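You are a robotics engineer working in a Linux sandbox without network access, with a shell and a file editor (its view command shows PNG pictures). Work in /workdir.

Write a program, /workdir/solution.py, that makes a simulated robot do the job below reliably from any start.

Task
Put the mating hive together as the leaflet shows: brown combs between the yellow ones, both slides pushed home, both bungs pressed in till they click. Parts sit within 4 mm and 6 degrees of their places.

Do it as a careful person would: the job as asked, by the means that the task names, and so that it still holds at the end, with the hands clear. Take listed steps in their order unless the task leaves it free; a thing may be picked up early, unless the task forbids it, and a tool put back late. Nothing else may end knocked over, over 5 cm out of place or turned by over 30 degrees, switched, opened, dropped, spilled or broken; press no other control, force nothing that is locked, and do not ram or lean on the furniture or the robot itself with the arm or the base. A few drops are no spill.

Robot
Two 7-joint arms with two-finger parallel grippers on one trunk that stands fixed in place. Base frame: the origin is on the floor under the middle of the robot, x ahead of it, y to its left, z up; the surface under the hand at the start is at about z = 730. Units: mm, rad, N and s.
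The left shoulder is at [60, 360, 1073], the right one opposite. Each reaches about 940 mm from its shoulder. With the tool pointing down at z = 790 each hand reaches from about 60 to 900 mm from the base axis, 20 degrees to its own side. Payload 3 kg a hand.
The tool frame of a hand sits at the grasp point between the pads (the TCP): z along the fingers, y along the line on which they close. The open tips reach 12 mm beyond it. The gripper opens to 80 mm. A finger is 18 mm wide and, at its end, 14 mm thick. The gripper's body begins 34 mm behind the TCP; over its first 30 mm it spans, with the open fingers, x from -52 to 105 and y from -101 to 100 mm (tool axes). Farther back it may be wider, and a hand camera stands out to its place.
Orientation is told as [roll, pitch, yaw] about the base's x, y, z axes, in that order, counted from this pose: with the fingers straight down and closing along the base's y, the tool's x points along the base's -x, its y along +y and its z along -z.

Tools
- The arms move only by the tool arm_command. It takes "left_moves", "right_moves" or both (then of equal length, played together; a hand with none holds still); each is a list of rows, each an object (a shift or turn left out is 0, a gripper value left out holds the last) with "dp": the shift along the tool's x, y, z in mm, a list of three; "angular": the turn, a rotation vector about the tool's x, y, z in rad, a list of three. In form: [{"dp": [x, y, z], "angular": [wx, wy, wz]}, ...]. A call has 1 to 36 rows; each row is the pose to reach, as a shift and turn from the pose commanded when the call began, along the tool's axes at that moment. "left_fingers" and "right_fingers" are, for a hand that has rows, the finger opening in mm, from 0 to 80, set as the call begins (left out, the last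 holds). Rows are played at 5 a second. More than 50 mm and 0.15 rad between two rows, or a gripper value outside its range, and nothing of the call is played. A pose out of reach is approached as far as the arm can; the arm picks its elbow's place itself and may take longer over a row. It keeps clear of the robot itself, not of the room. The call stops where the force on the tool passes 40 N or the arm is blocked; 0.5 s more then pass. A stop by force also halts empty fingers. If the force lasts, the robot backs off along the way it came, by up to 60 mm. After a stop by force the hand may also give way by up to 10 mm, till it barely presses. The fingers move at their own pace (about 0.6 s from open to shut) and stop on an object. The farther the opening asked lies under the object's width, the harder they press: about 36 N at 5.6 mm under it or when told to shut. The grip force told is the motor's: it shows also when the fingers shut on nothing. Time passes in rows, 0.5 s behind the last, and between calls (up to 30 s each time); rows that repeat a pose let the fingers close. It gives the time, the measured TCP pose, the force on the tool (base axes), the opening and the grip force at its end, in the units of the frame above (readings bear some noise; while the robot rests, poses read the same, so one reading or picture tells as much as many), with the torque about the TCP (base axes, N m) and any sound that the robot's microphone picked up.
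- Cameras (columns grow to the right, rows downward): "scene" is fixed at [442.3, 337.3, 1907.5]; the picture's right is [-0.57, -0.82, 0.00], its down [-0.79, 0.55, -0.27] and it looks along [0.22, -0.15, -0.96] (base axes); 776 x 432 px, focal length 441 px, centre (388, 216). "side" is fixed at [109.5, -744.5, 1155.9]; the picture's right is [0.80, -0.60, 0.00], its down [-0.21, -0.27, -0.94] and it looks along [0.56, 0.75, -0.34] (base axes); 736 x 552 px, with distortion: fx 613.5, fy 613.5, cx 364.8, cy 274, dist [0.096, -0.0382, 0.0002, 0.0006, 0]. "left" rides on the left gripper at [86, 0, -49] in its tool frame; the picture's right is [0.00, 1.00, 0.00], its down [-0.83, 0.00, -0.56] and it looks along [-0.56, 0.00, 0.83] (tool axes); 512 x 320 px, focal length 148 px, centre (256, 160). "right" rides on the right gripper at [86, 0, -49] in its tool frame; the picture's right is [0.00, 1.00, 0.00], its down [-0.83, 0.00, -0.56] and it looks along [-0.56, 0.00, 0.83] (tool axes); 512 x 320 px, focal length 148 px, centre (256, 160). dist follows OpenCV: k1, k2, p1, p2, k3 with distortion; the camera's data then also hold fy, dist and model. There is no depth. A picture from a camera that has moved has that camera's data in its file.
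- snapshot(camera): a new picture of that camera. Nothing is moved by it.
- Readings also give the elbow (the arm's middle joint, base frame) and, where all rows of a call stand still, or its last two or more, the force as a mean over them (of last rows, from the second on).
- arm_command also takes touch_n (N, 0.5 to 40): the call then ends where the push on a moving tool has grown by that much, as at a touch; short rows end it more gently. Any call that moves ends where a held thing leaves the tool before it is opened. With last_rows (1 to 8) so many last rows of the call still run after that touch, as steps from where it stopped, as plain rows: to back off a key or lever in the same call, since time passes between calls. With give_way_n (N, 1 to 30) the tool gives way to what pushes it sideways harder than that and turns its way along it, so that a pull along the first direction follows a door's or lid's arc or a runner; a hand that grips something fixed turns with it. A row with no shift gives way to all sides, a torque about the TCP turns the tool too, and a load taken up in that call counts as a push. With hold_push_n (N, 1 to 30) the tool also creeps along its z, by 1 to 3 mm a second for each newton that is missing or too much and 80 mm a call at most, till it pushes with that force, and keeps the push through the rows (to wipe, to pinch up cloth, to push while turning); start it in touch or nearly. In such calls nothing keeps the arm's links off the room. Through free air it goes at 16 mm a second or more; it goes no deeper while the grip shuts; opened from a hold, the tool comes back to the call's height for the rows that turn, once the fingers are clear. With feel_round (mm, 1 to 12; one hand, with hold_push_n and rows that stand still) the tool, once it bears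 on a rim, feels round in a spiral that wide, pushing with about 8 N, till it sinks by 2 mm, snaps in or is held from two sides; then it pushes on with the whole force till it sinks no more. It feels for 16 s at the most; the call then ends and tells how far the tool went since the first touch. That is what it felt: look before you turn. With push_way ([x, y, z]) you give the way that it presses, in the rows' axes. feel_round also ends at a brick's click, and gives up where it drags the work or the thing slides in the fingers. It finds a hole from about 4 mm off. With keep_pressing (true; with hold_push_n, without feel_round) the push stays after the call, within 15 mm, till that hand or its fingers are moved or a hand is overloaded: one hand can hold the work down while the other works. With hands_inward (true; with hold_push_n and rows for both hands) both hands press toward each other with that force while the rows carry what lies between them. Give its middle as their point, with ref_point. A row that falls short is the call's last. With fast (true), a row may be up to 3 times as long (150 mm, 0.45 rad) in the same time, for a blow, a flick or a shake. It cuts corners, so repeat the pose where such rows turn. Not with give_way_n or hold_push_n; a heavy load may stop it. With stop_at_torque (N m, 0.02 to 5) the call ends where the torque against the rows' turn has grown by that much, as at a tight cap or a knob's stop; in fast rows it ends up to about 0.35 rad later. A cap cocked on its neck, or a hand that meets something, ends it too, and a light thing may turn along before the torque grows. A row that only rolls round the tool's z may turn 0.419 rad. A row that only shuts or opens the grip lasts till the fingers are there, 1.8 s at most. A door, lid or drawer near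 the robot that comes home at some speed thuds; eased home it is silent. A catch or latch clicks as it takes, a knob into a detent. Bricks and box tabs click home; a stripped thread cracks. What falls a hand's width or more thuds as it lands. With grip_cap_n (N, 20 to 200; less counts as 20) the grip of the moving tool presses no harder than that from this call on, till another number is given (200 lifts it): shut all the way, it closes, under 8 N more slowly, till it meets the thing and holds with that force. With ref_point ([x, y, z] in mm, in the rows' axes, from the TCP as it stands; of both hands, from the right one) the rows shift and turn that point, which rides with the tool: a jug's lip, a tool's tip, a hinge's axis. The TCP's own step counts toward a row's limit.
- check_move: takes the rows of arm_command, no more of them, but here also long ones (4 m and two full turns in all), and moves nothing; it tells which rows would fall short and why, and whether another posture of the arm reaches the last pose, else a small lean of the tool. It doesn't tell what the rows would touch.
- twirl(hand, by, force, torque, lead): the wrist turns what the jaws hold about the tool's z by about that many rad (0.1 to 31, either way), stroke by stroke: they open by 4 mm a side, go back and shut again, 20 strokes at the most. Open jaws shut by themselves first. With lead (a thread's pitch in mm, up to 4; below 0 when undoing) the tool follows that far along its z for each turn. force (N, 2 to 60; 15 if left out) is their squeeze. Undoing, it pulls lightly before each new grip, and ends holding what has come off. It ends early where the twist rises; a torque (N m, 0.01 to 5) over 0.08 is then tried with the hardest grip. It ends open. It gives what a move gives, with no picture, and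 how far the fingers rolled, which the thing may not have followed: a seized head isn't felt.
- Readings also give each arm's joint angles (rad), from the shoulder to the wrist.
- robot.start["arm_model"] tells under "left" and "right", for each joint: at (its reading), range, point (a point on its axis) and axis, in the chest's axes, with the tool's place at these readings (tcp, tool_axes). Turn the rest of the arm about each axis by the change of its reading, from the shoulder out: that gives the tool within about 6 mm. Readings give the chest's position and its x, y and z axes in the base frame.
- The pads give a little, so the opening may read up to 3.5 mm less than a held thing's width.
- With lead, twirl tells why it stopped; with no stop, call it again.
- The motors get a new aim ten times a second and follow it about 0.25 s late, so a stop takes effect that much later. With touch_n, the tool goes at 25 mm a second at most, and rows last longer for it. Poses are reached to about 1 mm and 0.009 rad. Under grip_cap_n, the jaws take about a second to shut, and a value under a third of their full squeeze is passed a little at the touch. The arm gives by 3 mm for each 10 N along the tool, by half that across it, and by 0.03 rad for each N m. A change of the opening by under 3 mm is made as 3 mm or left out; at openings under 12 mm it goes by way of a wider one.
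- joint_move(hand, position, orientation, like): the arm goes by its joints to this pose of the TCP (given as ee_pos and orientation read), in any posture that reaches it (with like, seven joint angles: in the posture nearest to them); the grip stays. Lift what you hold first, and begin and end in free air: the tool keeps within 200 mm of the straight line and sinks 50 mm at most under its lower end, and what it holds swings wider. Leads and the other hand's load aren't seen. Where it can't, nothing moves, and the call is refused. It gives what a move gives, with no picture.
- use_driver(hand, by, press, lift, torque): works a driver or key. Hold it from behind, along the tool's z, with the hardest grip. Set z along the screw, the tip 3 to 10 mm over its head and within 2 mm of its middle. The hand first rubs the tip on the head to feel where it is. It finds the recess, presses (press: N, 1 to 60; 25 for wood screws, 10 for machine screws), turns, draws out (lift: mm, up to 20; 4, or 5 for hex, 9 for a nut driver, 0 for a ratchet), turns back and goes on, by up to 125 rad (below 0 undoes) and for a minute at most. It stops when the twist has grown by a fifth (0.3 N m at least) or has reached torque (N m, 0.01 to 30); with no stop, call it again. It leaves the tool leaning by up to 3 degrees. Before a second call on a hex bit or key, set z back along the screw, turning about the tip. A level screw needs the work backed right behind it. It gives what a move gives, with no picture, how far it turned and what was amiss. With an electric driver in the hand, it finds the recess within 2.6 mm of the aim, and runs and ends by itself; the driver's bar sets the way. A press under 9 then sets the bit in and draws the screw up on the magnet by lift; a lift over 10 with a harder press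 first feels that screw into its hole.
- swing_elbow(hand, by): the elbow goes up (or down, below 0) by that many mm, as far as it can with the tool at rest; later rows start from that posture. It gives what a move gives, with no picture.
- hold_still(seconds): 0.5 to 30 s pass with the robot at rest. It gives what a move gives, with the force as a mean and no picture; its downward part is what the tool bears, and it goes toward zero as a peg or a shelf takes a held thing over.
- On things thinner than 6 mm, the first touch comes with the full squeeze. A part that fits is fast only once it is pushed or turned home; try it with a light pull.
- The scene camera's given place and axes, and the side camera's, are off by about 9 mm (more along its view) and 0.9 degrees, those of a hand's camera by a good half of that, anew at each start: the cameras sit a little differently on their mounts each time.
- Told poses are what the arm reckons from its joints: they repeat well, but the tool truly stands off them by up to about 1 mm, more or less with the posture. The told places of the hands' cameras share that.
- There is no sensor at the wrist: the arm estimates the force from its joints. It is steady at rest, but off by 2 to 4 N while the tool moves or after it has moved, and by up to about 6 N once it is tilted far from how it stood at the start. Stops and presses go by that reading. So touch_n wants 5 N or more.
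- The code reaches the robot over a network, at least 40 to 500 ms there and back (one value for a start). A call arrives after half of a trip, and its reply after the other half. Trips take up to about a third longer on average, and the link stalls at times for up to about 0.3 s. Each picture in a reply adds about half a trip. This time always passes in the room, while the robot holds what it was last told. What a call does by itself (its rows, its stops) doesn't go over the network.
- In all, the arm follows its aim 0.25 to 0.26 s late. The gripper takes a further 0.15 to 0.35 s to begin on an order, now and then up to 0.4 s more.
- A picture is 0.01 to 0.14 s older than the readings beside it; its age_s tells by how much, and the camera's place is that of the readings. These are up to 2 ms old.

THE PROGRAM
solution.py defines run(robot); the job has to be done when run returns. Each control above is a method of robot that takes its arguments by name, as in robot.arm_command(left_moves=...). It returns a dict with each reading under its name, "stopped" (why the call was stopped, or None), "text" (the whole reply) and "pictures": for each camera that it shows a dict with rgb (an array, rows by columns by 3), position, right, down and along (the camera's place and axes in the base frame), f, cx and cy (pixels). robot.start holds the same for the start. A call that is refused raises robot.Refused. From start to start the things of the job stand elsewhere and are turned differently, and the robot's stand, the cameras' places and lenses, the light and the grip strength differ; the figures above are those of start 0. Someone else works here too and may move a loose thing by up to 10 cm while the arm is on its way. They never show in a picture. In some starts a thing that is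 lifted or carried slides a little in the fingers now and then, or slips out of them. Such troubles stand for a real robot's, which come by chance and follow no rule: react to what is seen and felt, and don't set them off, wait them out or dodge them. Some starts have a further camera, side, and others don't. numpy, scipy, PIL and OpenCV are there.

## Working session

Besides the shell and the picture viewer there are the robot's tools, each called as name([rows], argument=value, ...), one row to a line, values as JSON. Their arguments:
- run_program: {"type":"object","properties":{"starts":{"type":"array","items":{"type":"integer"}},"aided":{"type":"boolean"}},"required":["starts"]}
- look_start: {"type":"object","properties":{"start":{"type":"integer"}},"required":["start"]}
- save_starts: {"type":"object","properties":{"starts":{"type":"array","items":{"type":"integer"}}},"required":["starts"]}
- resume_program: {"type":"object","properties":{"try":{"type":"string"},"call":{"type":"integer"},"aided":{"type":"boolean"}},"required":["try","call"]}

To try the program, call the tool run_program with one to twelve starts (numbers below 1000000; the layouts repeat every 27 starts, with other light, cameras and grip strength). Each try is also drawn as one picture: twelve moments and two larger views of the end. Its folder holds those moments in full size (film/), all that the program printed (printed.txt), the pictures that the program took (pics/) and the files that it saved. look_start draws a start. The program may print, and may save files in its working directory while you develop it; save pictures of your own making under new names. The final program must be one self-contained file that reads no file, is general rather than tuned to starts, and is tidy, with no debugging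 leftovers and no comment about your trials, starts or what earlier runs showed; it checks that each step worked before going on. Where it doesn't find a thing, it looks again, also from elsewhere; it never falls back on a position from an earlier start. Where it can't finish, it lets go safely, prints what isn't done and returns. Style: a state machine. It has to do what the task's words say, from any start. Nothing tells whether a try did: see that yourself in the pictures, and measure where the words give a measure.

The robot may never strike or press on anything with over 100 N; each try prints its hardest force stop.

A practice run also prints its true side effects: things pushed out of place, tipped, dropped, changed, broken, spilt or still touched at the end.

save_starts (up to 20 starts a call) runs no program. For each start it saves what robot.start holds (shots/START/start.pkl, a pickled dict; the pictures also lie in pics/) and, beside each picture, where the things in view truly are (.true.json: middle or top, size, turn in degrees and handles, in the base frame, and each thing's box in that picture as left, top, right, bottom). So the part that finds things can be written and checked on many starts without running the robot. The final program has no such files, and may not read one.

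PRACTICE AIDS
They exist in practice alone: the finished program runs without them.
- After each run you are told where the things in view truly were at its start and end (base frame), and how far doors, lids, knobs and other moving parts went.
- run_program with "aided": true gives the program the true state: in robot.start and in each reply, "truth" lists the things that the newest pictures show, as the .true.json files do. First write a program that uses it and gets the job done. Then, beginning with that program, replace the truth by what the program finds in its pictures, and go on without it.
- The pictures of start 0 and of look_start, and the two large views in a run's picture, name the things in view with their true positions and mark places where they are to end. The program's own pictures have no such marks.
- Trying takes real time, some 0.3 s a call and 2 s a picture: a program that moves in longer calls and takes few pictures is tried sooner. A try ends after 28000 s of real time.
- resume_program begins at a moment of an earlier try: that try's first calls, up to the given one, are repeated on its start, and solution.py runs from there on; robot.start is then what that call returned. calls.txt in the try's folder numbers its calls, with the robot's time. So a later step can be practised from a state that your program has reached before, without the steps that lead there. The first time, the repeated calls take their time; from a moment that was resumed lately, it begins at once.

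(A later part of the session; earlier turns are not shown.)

```bash
cd /workdir; ls; wc -l src/*.py dev/dbg2.py; cat mk2; cat src/h_job.py
```

```text
__pycache__
dev
mk
mk2
pics
runs
shots
solution.py
src
start0
tools
v
   201 src/a_geom.py
    90 src/b_model.py
   195 src/c_fit.py
   231 src/d_find.py
   173 src/e_arm.py
   491 src/f_plan.py
   118 src/g_bench.py
   407 src/h_job.py
     4 src/z_run.py
    88 dev/dbg2.py
  1998 total
#!/bin/bash
# ./mk2 "dict(resume=('runs/016_start0',80),stop='feeder')"
cd /workdir; (cat src/[a-y]*.py; echo; echo "CFG=${1:-dict()}"; cat dev/dbg2.py) > solution.py; python -m py_compile solution.py


# ---------------------------------------------------------- the state machine

# Poses of the left hand (x, y, z, yaw, tilt), mirrored for the right one: two rounds of the bench, and out of the way.
TOURS = ([(600, 300, 1080, 0, -15), (690, 170, 1060, -35, -5), (790, 300, 1050, 0, 3), (700, 400, 1050, -90, -15),
          (690, 500, 1060, 30, -8)],
         [(640, 110, 1040, 0, -12), (770, 130, 1050, -40, 12), (700, 280, 1040, 40, -10), (780, 430, 1050, 10, 5),
          (620, 450, 1040, -30, -18)])
PARKING = (490, 400, 1060, -50, 15)
PATIENCE = 8
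NUDGES = np.array([(0, 0), (0, 0), (1, 0), (-1, 0), (0, 1), (0, -1), (1.5, 1.5), (-1.5, 1.5), (-1.5, -1.5), (1.5, -1.5)])
PLAY = {"floor": 2.0, "feeder": 1.5, "roof": 1.6}


def vantage(hand, x, y, z, yaw, tilt):
    return tool_pose(x, y * SIDE[hand], z, yaw * SIDE[hand], tilt)


class State(Enum):
    SURVEY = auto()
    CHOOSE = auto()
    PLAN = auto()
    APPROACH = auto()
    GRIP = auto()
    DRAG = auto()
    PULL = auto()
    CARRY = auto()
    INSERT = auto()
    RELEASE = auto()
    PUSH = auto()
    CHECK = auto()
    REVIEW = auto()
    RECOVER = auto()
    SEARCH = auto()
    FINISH = auto()
    END = auto()


class Job:
    """Each state is a method of the same name that gives the next state."""

    def __init__(self, robot):
        self.arms, self.bench, self.steps = Arms(robot), Bench(), leaflet()
        self.step, self.move, self.origin, self.lost, self.likely = self.steps[0], None, None, None, []
        self.reviews, self.tours = ["crown", "roof", None], 0

    def run(self, state=State.SURVEY):
        while state is not State.END:
            try:
                state = getattr(self, state.name.lower())()
            except (Trouble, Lost, self.arms.robot.Refused) as setback:
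                print(f"{self.step.name}: {setback}")
                self.step.setbacks += 1
                self.lost = getattr(setback, "thing", None)
                hopeless = self.step.setbacks > PATIENCE + 3 * bool(self.bench.held)
                state = State.END if state is State.FINISH else State.FINISH if hopeless else State.RECOVER

    # Helpers

    def go(self, hand, end, opening, **options):
        """Takes a hand, with what it holds, to a pose by a clear route."""
        arms = self.arms
        load = next((thing for thing in self.bench.things if thing.hand == hand), None)
        if max(apart(arms.tool(hand), end)) < 1.5 and (load or abs(arms.opening(hand) - opening) < 3):
            return
        path = route(hand, arms.tool(hand), end, max(opening, arms.opening(hand)), self.bench.standing, load)
        if path is None:
            raise Trouble("no clear route")
        arms.travel(hand, *path, fingers=None if load else opening, **options)

    def park(self, hand):
        self.go(hand, vantage(hand, *PARKING), 80)
        if self.arms.wound_up(hand):
            self.arms.unwind(hand)

    def reach(self, hand, end, opening):
        """Takes an empty hand to its next work, with the other one out of the way."""
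        self.park(OTHER[hand])
        if self.arms.wound_up(hand):
            self.park(hand)
        self.go(hand, end, opening)

    def rise(self, hand, height=HOVER):
        tool = self.arms.tool(hand)
        self.arms.travel(hand, above(tool, 2), above(tool, 25), within_reach(hand, above(tool, height)), pace=15)

    def look(self):
        return [self.arms.snapshot(hand) for hand in HANDS]

    def tour(self):
        """Views of the whole bench from the free hands, from other places than the last time."""
        views, held = [], self.bench.held
        hands = without(HANDS, held and held.hand)
        for hand in hands:
            self.park(hand)
        if held:
            self.withdraw()
            self.go(held.hand, shift(z=40) @ vantage(held.hand, *PARKING), 0, pace=25, spin=5)
        for hand in hands:
            for spot in TOURS[self.tours % 2]:
                self.go(hand, vantage(hand, *spot), 80)
                views.append(self.arms.snapshot(hand))
            self.park(hand)
        self.tours += 1
        return views

    def holding(self, offset):
        """The tool pose that has the held thing at that offset from its place."""
        return self.move.place.at(offset) @ inverse(self.move.thing.pose)

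    def watch(self):
        """Measures the thing in hand and its host in the same pictures; gives how far out of its place it is."""
        thing, hand, _, place, _ = self.move
        views = self.look()
        self.bench.measure_held(thing, views)
        if place.host:
            self.bench.measure(place.host, views, (5, 3, 2))
        return place.miss(self.arms.tool(hand) @ thing.pose)[0]

    def align(self, offset):
        for _ in range(3):
            self.arms.travel(self.move.hand, self.holding(offset), pace=5, touch_n=9)
            self.watch()
            if max(apart(self.arms.aims[self.move.hand], self.holding(offset))) < 0.8:
                break

    def thread(self, first, last, aside):
        """Takes the thing in hand past a catch, trying a little to each side if it snags."""
        thing, hand, _, place, _ = self.move
        level = thing.kind == "floor"  # Its thin edge is stroked down over the slot till it finds it.
        across, stroke = (np.array([UP, 0 * UP]), 2.5 * UP) if level else (np.eye(3)[:2], 0 * UP)
        marks = ((first + 4, 1), (0.8 * first + 0.2 * last, 1), (0.2 * first + 0.8 * last, -1), (last, 0))
        for nudge in NUDGES[:4 if level else None] @ across * PLAY.get(thing.kind, 1.0):
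            offsets = [place.outward * out + stroke * share + aside + nudge for out, share in marks]
            self.align(offsets[0])
            touched = self.arms.move(hand, *map(self.holding, offsets), pace=1.5, touch_n=8)
            if touched:
                self.check_grip()
                self.arms.travel(hand, shift(*place.host.pose[:3, :3] @ place.outward * 3) @ self.arms.tool(hand), pace=2)
            if self.watch() < last + 2.5 and not touched:
                return
        raise Trouble("it doesn't go in")

    def check_grip(self):
        if self.arms.opening(self.move.hand) < self.move.grip.width / 2:
            raise Trouble("the fingers are empty")

    def withdraw(self):
        """Eases the thing in hand out of where it is."""
        thing, hand = self.move[:2]
        tool, way = self.arms.tool(hand), 22 * UP
        if thing.kind == "floor":
            slot = self.steps[0].places(self.bench.all("body")[0])[0]
            out, aside = slot.miss(tool @ thing.pose)
            if -5 < out < 134 and np.linalg.norm(aside) < 7:
                way = slot.host.pose[:3, :3] @ slot.outward * (136 - out)
        self.arms.travel(hand, shift(*way) @ tool, pace=5)

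    def let_go(self, thing, opening, host=None):
        hand = thing.hand
        thing.pose, thing.hand, thing.host = self.arms.tool(hand) @ thing.pose, None, host
        self.arms.fingers(hand, opening)

    def next_step(self):
        return next((step for step in self.steps if not step.done), None)

    # States

    def survey(self):
        wanted, views = Counter(step.kind for step in self.steps) + Counter(["body"]), []
        for _ in range(3):
            views += self.tour()
            self.bench.things = identify(views[-20:])
            missing = wanted - Counter(thing.kind for thing in self.bench.things)
            if not missing:
                return State.CHOOSE
        print("Not found:", ", ".join(missing))
        return State.FINISH

    def choose(self):
        step = self.next_step()
        if self.reviews and self.reviews[0] == (step and step.kind):
            return State.REVIEW
        self.step = step or self.step
        return State.PLAN if step else State.FINISH

    def plan(self):
        step, things = self.step, self.bench.things
        if step.setbacks > PATIENCE:
            return State.FINISH
        parts = [step.thing] if step.thing else without(self.bench.all(step.kind), *(other.thing for other in self.steps))
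        body, places = self.bench.all("body")[0], step.places(self.bench.all(step.host)[0])
        planners = [Planner(part, things) for part in parts]
        ideas = [lambda: step.entered() and step.pushes < 3 and planners[0].push(step.place()),
                 lambda: step.kind == "grid" and Stands(body, things).better(step, parts[0], 1.5),
                 *(partial(planner.direct, places) for planner in planners),
                 lambda: step.entered() and planners[0].push(step.place()),
                 lambda: planners[0].find(places),
                 lambda: Stands(body, things).better(step, parts[0])]
        self.move = next(filter(None, (idea() for idea in ideas)), None)
        if self.move is None:
            raise Trouble("no way to do it")
        return {Transfer: State.APPROACH, Pull: State.PULL, Push: State.PUSH}[type(self.move)]

    def approach(self):
        thing, hand, grip, _, _ = self.move
        planned = thing.pose
        self.reach(hand, above(planned @ grip.pose, HOVER), grip.opening)
        self.bench.locate(thing, self.look())
        return State.PLAN if max(apart(planned, thing.pose)) > 5 else State.GRIP

    def grip(self):
        thing, hand, grip, place, track = self.move
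        arms = self.arms
        arms.travel(hand, above(thing.pose @ grip.pose, 28), pace=15)
        self.bench.locate(thing, [arms.snapshot(hand)], (4, 2))
        tool = thing.pose @ grip.pose
        if (arms.move(hand, above(tool, 28), above(tool, 2), tool, pace=3, touch_n=9)
                or abs(arms.fingers(hand, 0) - grip.width) > 4):
            thing.failed_grips.append((hand, grip))
            raise Trouble("the fingers didn't get hold of the part")
        if track:
            return State.DRAG
        self.origin = place if thing.host and thing.host.kind in ("body", "crown") else present_place(thing)
        thing.pose = gripped(inverse(arms.tool(hand)) @ thing.pose, grip)
        thing.hand, thing.host, thing.rests = hand, None, False
        return State.CARRY

    def drag(self):
        thing, hand, grip, _, track = self.move
        # Scraping over the bench would shake the floor slide out, so once that is in the body is lifted a little.
        lift, tools = shift(z=12 * bool(self.steps[0].thing)), [pose @ grip.pose for pose in track]
        try:
            self.arms.travel(hand, lift @ self.arms.tool(hand), *(lift @ tool for tool in tools), pace=10, spin=2.5)
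            self.arms.travel(hand, tools[-1], pace=3)
        finally:
            reached = self.arms.tool(hand) @ inverse(grip.pose)
            self.bench.relocate(thing, on_table(*reached[:2, 3], yaw_of(reached)))
        self.arms.fingers(hand, grip.opening)
        self.rise(hand)
        self.bench.measure(thing, self.look(), (10, 6, 3, 2))
        return State.PLAN

    def pull(self):
        thing, hand, press, way = self.move
        planned = thing.pose
        self.reach(hand, above(press, HOVER), 0)
        self.bench.measure(thing, self.look())
        if max(apart(planned, thing.pose)) > 5:
            return State.PLAN
        press = thing.pose @ inverse(planned) @ press
        self.arms.travel(hand, press, pace=12)
        if not self.arms.move(hand, shift(z=-12) @ press, pace=1.2, touch_n=7):
            raise Lost(thing)
        start = self.arms.tool(hand)
        self.arms.move(hand, shift(*way) @ start, pace=6, hold_push_n=12, push_way=(start[:3, :3].T @ -UP).tolist())
        along = apply(inverse(thing.pose), press[:3, 3])[0]
        before = thing.pose
        for _ in range(8):
            thing.pose = towed(thing.pose, along, (self.arms.tool(hand) - start)[:3, 3] / 8)
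        self.rise(hand)
        self.bench.measure(thing, self.look(), (12, 6, 3, 2), [between(before, thing.pose, share) for share in (0, 0.5)])
        return State.PLAN

    def carry(self):
        thing, hand, grip, place, _ = self.move
        self.withdraw()
        self.go(hand, self.holding(place.way[0]), grip.width, pace=25, spin=5)
        return State.INSERT

    def insert(self):
        thing, hand, grip, place, _ = self.move
        arms, end = self.arms, place.way[-1] @ place.outward
        out = self.watch()
        if place.catches:
            before = place.outward * (place.catches[0][0] + 4)
            arms.travel(hand, *map(self.holding, [*place.way[:-1][:2], before]), pace=5, touch_n=9)
        for first, out in place.catches:
            # The roof has to pass the crown board, which may lie a little off the body, before it meets the body.
            crown = thing.kind == "roof" and first > 15 and next(step for step in self.steps if step.kind == "crown")
            self.thread(first, out, crown.place().miss(crown.thing.pose)[1] if crown else 0)
        if out > end + 9:
            arms.travel(hand, self.holding(place.outward * (end + 6)), pace=5, touch_n=10)
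            self.watch()
        firm = thing.kind == "gate" and bool(place.host)
        arms.move(hand, self.holding(place.outward * (end or (-8 if firm else -1.5))), pace=1.2, touch_n=16 if firm else 7)
        self.check_grip()
        if place.leaning:
            arms.travel(hand, *laying_down(place.pose, arms.tool(hand)), pace=4, spin=3)
        return State.RELEASE

    def release(self):
        thing, hand, grip, place, _ = self.move
        self.let_go(thing, letting_go(thing, grip), place.host)
        if not place.host:
            thing.pose = leaned(place.pose, 90) if place.leaning else place.pose
            thing.rests = place.leaning or place is not self.origin or lean_of(place.pose) < 1
        elif place.host.kind == self.step.host:
            self.step.thing, self.step.pushes = thing, 0
        self.rise(hand, 45)
        return State.PLAN if self.step.entered() else State.CHECK

    def push(self):
        thing, hand, poke = self.move
        step, arms, place = self.step, self.arms, self.step.place()

        def tool(out):
            return place.host.pose @ shift(*place.outward * out) @ poke

        self.reach(hand, above(tool(max(step.misses()[0], 0) + 9), 45), 0)
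        self.bench.locate(thing, self.look(), place=place)
        if step.seated():
            step.done = True
            return State.CHOOSE
        if not step.entered():
            raise Trouble("it isn't in its way in")
        start, clicks = tool(max(step.misses()[0], 0) + 9), arms.clicks
        step.pushes += 1
        arms.travel(hand, above(start, 45), above(start, 2), start, pace=5, touch_n=9)
        if thing.kind == "floor":
            arms.move(hand, tool(-3), pace=2, touch_n=12)
        else:
            for depth, pace in ((5, 2), (10, 2), (15, 2), (20, 2), (30, 1 + step.pushes * 2)):
                if arms.move(hand, tool(-depth), pace=pace) or arms.clicks > clicks:
                    break
            step.clicked |= arms.clicks > clicks
        arms.travel(hand, tool(9), above(tool(9), 45), pace=8, fingers=None)
        thing.pose = place.host.pose @ place.pose
        return State.CHECK

    def check(self):
        thing, step = self.move.thing, self.step
        if not (thing.host and thing.host.kind == step.host):
            self.bench.locate(thing, self.look(), (8, 5, 3, 2))
            return State.PLAN
        self.bench.locate(thing, self.look(), place=step.place())
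        if not step.seated():
            raise Trouble("it isn't home")
        step.done = True
        return State.CHOOSE

    def review(self):
        """Looks over all that is done before it is covered, and at the end."""
        body = self.bench.all("body")[0]
        covered = {"crown": (), "roof": ("grid", "feeder", "comb", "foundation"),
                   None: ("grid", "feeder", "comb", "foundation", "crown", "bung")}[self.reviews.pop(0)]
        x, y, _ = apply(body.pose, [0, -25 - 20 * len(covered) / 4, 0])
        hand = "left" if y > 20 else "right"
        self.reach(hand, within_reach(hand, tool_pose(x, y, TABLE + 235, yaw_of(body.pose) + 90, 5)), 80)
        views = self.look()
        self.bench.measure(body, views)
        for step in self.steps:
            if step.done and step.kind not in covered:
                self.bench.measure(step.thing, views, (3, 2), [step.place().at(step.place().outward * 6)])
                step.done = step.seated(0.7)
                step.pushes *= step.done
        return State.CHOOSE

    def recover(self):
        arms, held = self.arms, self.bench.held
        self.likely = []
        if held and arms.fingers(held.hand, 0) < self.move.grip.width / 2:
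            self.let_go(held, 30)
            self.lost, self.likely = held, [self.origin, self.move.place]
        elif held and not self.lost and (self.step.setbacks % 2 == 0 or self.step.setbacks > PATIENCE):
            held.failed_grips.append((held.hand, self.move.grip))
            self.move = self.move._replace(place=self.origin)
        for hand in without(HANDS, self.bench.held and self.bench.held.hand):
            if arms.tool(hand)[2, 3] < TABLE + 230:
                if isinstance(self.move, Transfer) and 2 < arms.opening(hand) < self.move.grip.opening - 3:
                    arms.fingers(hand, min(arms.opening(hand) + 8, self.move.grip.opening))
                self.rise(hand)
        if self.bench.held:
            return State.SEARCH if self.lost else State.CARRY
        return State.SEARCH if self.lost or self.step.setbacks % 2 == 0 else State.CHOOSE

    def search(self):
        """Looks for a lost thing from here; failing that, looks at everything again from all round."""
        lost, bench = self.lost, self.bench
        if not (lost and bench.find_again(lost, self.look(), 170, self.likely) and lost.weakest > 0.5):
            views = self.tour()
            for thing in [thing for thing in bench.standing if not thing.host and thing is not lost]:
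                try:
                    bench.measure(thing, nearest_views(views, thing, 5))
                except Lost:
                    bench.find_again(thing, views, 170)
            if lost and not bench.find_again(lost, views, 400, self.likely):
                raise Lost(lost)
        for step in self.steps:
            step.done = step.done and step.seated(0.7)
        return State.CARRY if bench.held else State.CHOOSE

    def finish(self):
        for step in self.steps:
            if not step.done:
                print("Not done:", step.name)
        held = self.bench.held
        if held:
            hand, tool = held.hand, self.arms.tool(held.hand)
            lowest = apply(tool @ held.pose, held.shape.corners)[:, 2].min()
            self.arms.move(hand, shift(z=TABLE - lowest) @ tool, pace=4, touch_n=7)
            self.let_go(held, self.move.grip.opening)
            self.rise(hand)
        for hand in HANDS:
            self.park(hand)
        return State.END
```

```bash
cd /workdir; cat dev/dbg2.py; cat src/z_run.py
```

```text
# ---- development harness
import re,sys,pickle,time,json,os,traceback
KIND={'hive body':'body','floor slide':'floor','entrance slide':'gate','queen grid':'grid','syrup feeder':'feeder','foundation frame':'foundation','comb frame':'comb','crown board':'crown','hive roof':'roof','cork bung':'bung','slotted block':'block','frame rack':'rack'}
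class D: n=0;log=[];truth=[];job=None;clock=0;base=0;last={}
def fmt(T): return '(%.1f %.1f %.1f y%.1f l%.1f)'%(*T[:3,3],yaw_of(T),lean_of(T))
def freeze(things): return [(t.kind,t.pose,t.rests,things.index(t.host) if t.host in things else None,t.hand) for t in things]
def thaw(L):
    th=[Thing(k,p,r) for k,p,r,_,_ in L]
    for t,e in zip(th,L): t.host=None if e[3] is None else th[e[3]];t.hand=e[4]
    return th
class Spy:
    def __init__(s,robot): s.r=robot;s.start=robot.start;s.Refused=robot.Refused
    def __getattr__(s,name):
        def call(**k):
            D.n+=1;r=getattr(s.r,name)(**k);D.clock=r.get('clock',D.clock)
            L=r.get('truth');L=L['things'] if isinstance(L,dict) else L
            if name=='snapshot' and L:
                if D.last.get('n')!=D.n-1:D.truth=[]
                D.truth+=[t for t in L if t not in D.truth];D.last['n']=D.n
            if name=='arm_command':
                h='left' if 'left_moves' in k else 'right'
                ex=[l[:170] for l in r['text'].splitlines() if not l.startswith(('stops so far','left_','right_','clock','chest','left j','right j')) and l.strip()];ex=[re.sub('the force on the tool changed by as much.*','TOUCH',l) for l in ex]
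                o={a:b for a,b in k.items() if 'moves' not in a and a!='push_way'}
                print('     #%d %.0fs %s %dr %s %s F%s op%.1f'%(D.n,D.clock,h[0],len(k[h+'_moves']),o or '',r[h+'_ee_pos'],r[h+'_wrist_force'],r[h+'_opening']),ex or '','q%.1f,%.1f'%tuple(r[h+'_joint angles'][0:3:2]) if abs(r[h+'_joint angles'][2])>1 else '')
            elif name!='snapshot':print('     #%d NOTE'%D.n,name,r[k['hand']+'_joint angles'],r['stopped'])
            return r
        return call
_snap=Arms.snapshot
def snapshot(self,camera):
    v=_snap(self,camera)
    e=dict(camera=camera,told=v.told,f=v.f,centre=v.centre,tools=v.tools,openings=v.openings,rgb=v.raw,mounts=dict(v.mounts),clock=D.clock,call=D.n,truth=list(D.truth),things=freeze(D.job.bench.things))
    os.makedirs('views',exist_ok=True);pickle.dump(e,open('views/%d.pkl'%D.n,'wb'));v.n=D.n
    return v
Arms.snapshot=snapshot
_vi=View.__init__
def vi(self,camera,picture,*a):
    _vi(self,camera,picture,*a);self.raw=picture['rgb']
View.__init__=vi
def versus(t,pose):
    m=apply(pose,t.shape.middle);c=[u for u in D.truth if KIND.get(u['name'])==t.kind]
    if not c:return ''
    u=min(c,key=lambda u:np.linalg.norm(m-u['centre']))
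    return 'err%s yaw%d/%d tilt%d'%((m-u['centre']).round(1),yaw_of(pose),u['yaw'],u['tilt'])
def spy_measure(name):
    f=getattr(Bench,name)
    def measure(self,t,views,*a,**k):
        b=t.pose
        try: return f(self,t,views,*a,**k)
        finally:
            d=apply(t.pose,t.shape.middle)-apply(b,t.shape.middle)
            print('   see v%s %s%s m%.2f w%.2f n%d d%s %.1fdeg %s'%([v.n for v in views][-2:],t.kind,'(held)'*bool(t.hand),t.match,t.weakest,t.seen,d.round(1),apart(b,t.pose)[1],versus(t,views[0].place(t))))
    setattr(Bench,name,measure)
spy_measure('measure');spy_measure('measure_held')
def wrap_state(st):
    f=getattr(Job,st.name.lower())
    def g(self):
        print('%s [%s] #%d %.0fs cpu%.0f'%(st.name,self.step.name,D.n,D.clock,time.process_time()))
        if st is State.PLAN or st is State.CHOOSE:
            th=self.bench.things;os.makedirs('state',exist_ok=True)
            pickle.dump(dict(things=freeze(th),steps=[(th.index(s.thing) if s.thing in th else None,s.done) for s in self.steps],clicked=[s.clicked for s in self.steps],reviews=list(self.reviews),mounts=dict(self.arms.mounts)),open('state/%d.pkl'%D.n,'wb'))
            if st is State.PLAN and CFG.get('stop')==self.step.name and self.next_step() is self.step:return State.END
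        if st is State.RECOVER:
            self.arms.snapshot('scene');D.truth=D.truth[:];print('   TRUE',[(KIND.get(u['name']),u['centre'],u['yaw'],u['tilt']) for u in D.truth if KIND.get(u['name'],'') in(self.step.kind,self.lost and self.lost.kind)])
        r=f(self)
        if st is State.PLAN and isinstance(self.move,Transfer):
            m=self.move;print('   plan',m.thing.kind,m.hand,fmt(m.thing.pose),'->',fmt(m.place.at()),'grip',m.grip.pose[:3,3].round(),'tilt %.0f'%(180-lean_of(m.place.at()@m.grip.pose)))
        if st is State.SEARCH and self.lost:print('   found',self.lost.kind,fmt(self.lost.pose),'m%.2f w%.2f'%(self.lost.match,self.lost.weakest),versus(self.lost,self.lost.pose))
        if st is State.SURVEY:
            for t in self.bench.things:print('   ',t.kind,fmt(t.pose),'m%.2f w%.2f p%.2f'%(t.match,t.weakest,t.paint),versus(t,t.pose))
        return r
    setattr(Job,st.name.lower(),g)
for _s in State:
    if _s is not State.END:wrap_state(_s)
_sd=Step.seated
def seated(self,*a):
    r=_sd(self,*a);print('   miss %s out %.1f aside %.1f deg %.1f'%(self.kind,*self.misses()),r);return r
Step.seated=seated
def run(robot):
    sys.stdout=open('log.txt','w',buffering=1);np.set_printoptions(suppress=True,linewidth=200)
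    job=D.job=Job(Spy(robot));state=State.SURVEY
    if CFG.get('resume') and robot.start['clock']>1:
        d,n=CFG['resume'];D.n=n;S=pickle.load(open('/workdir/%s/state/%d.pkl'%(d,n),'rb'))
        th=job.bench.things=thaw(S['things']);job.arms.mounts.update(S['mounts']);state=State.CHOOSE
        for s,(i,done),c in zip(job.steps,S['steps'],S.get('clicked',[True]*13)):s.thing=None if i is None else th[i];s.done=done;s.clicked=c and s.thing is not None
        job.reviews=S.get('reviews',job.reviews)
    try: job.run(state)
    except Exception: print(traceback.format_exc())


def run(robot):
    Job(robot).run()
```

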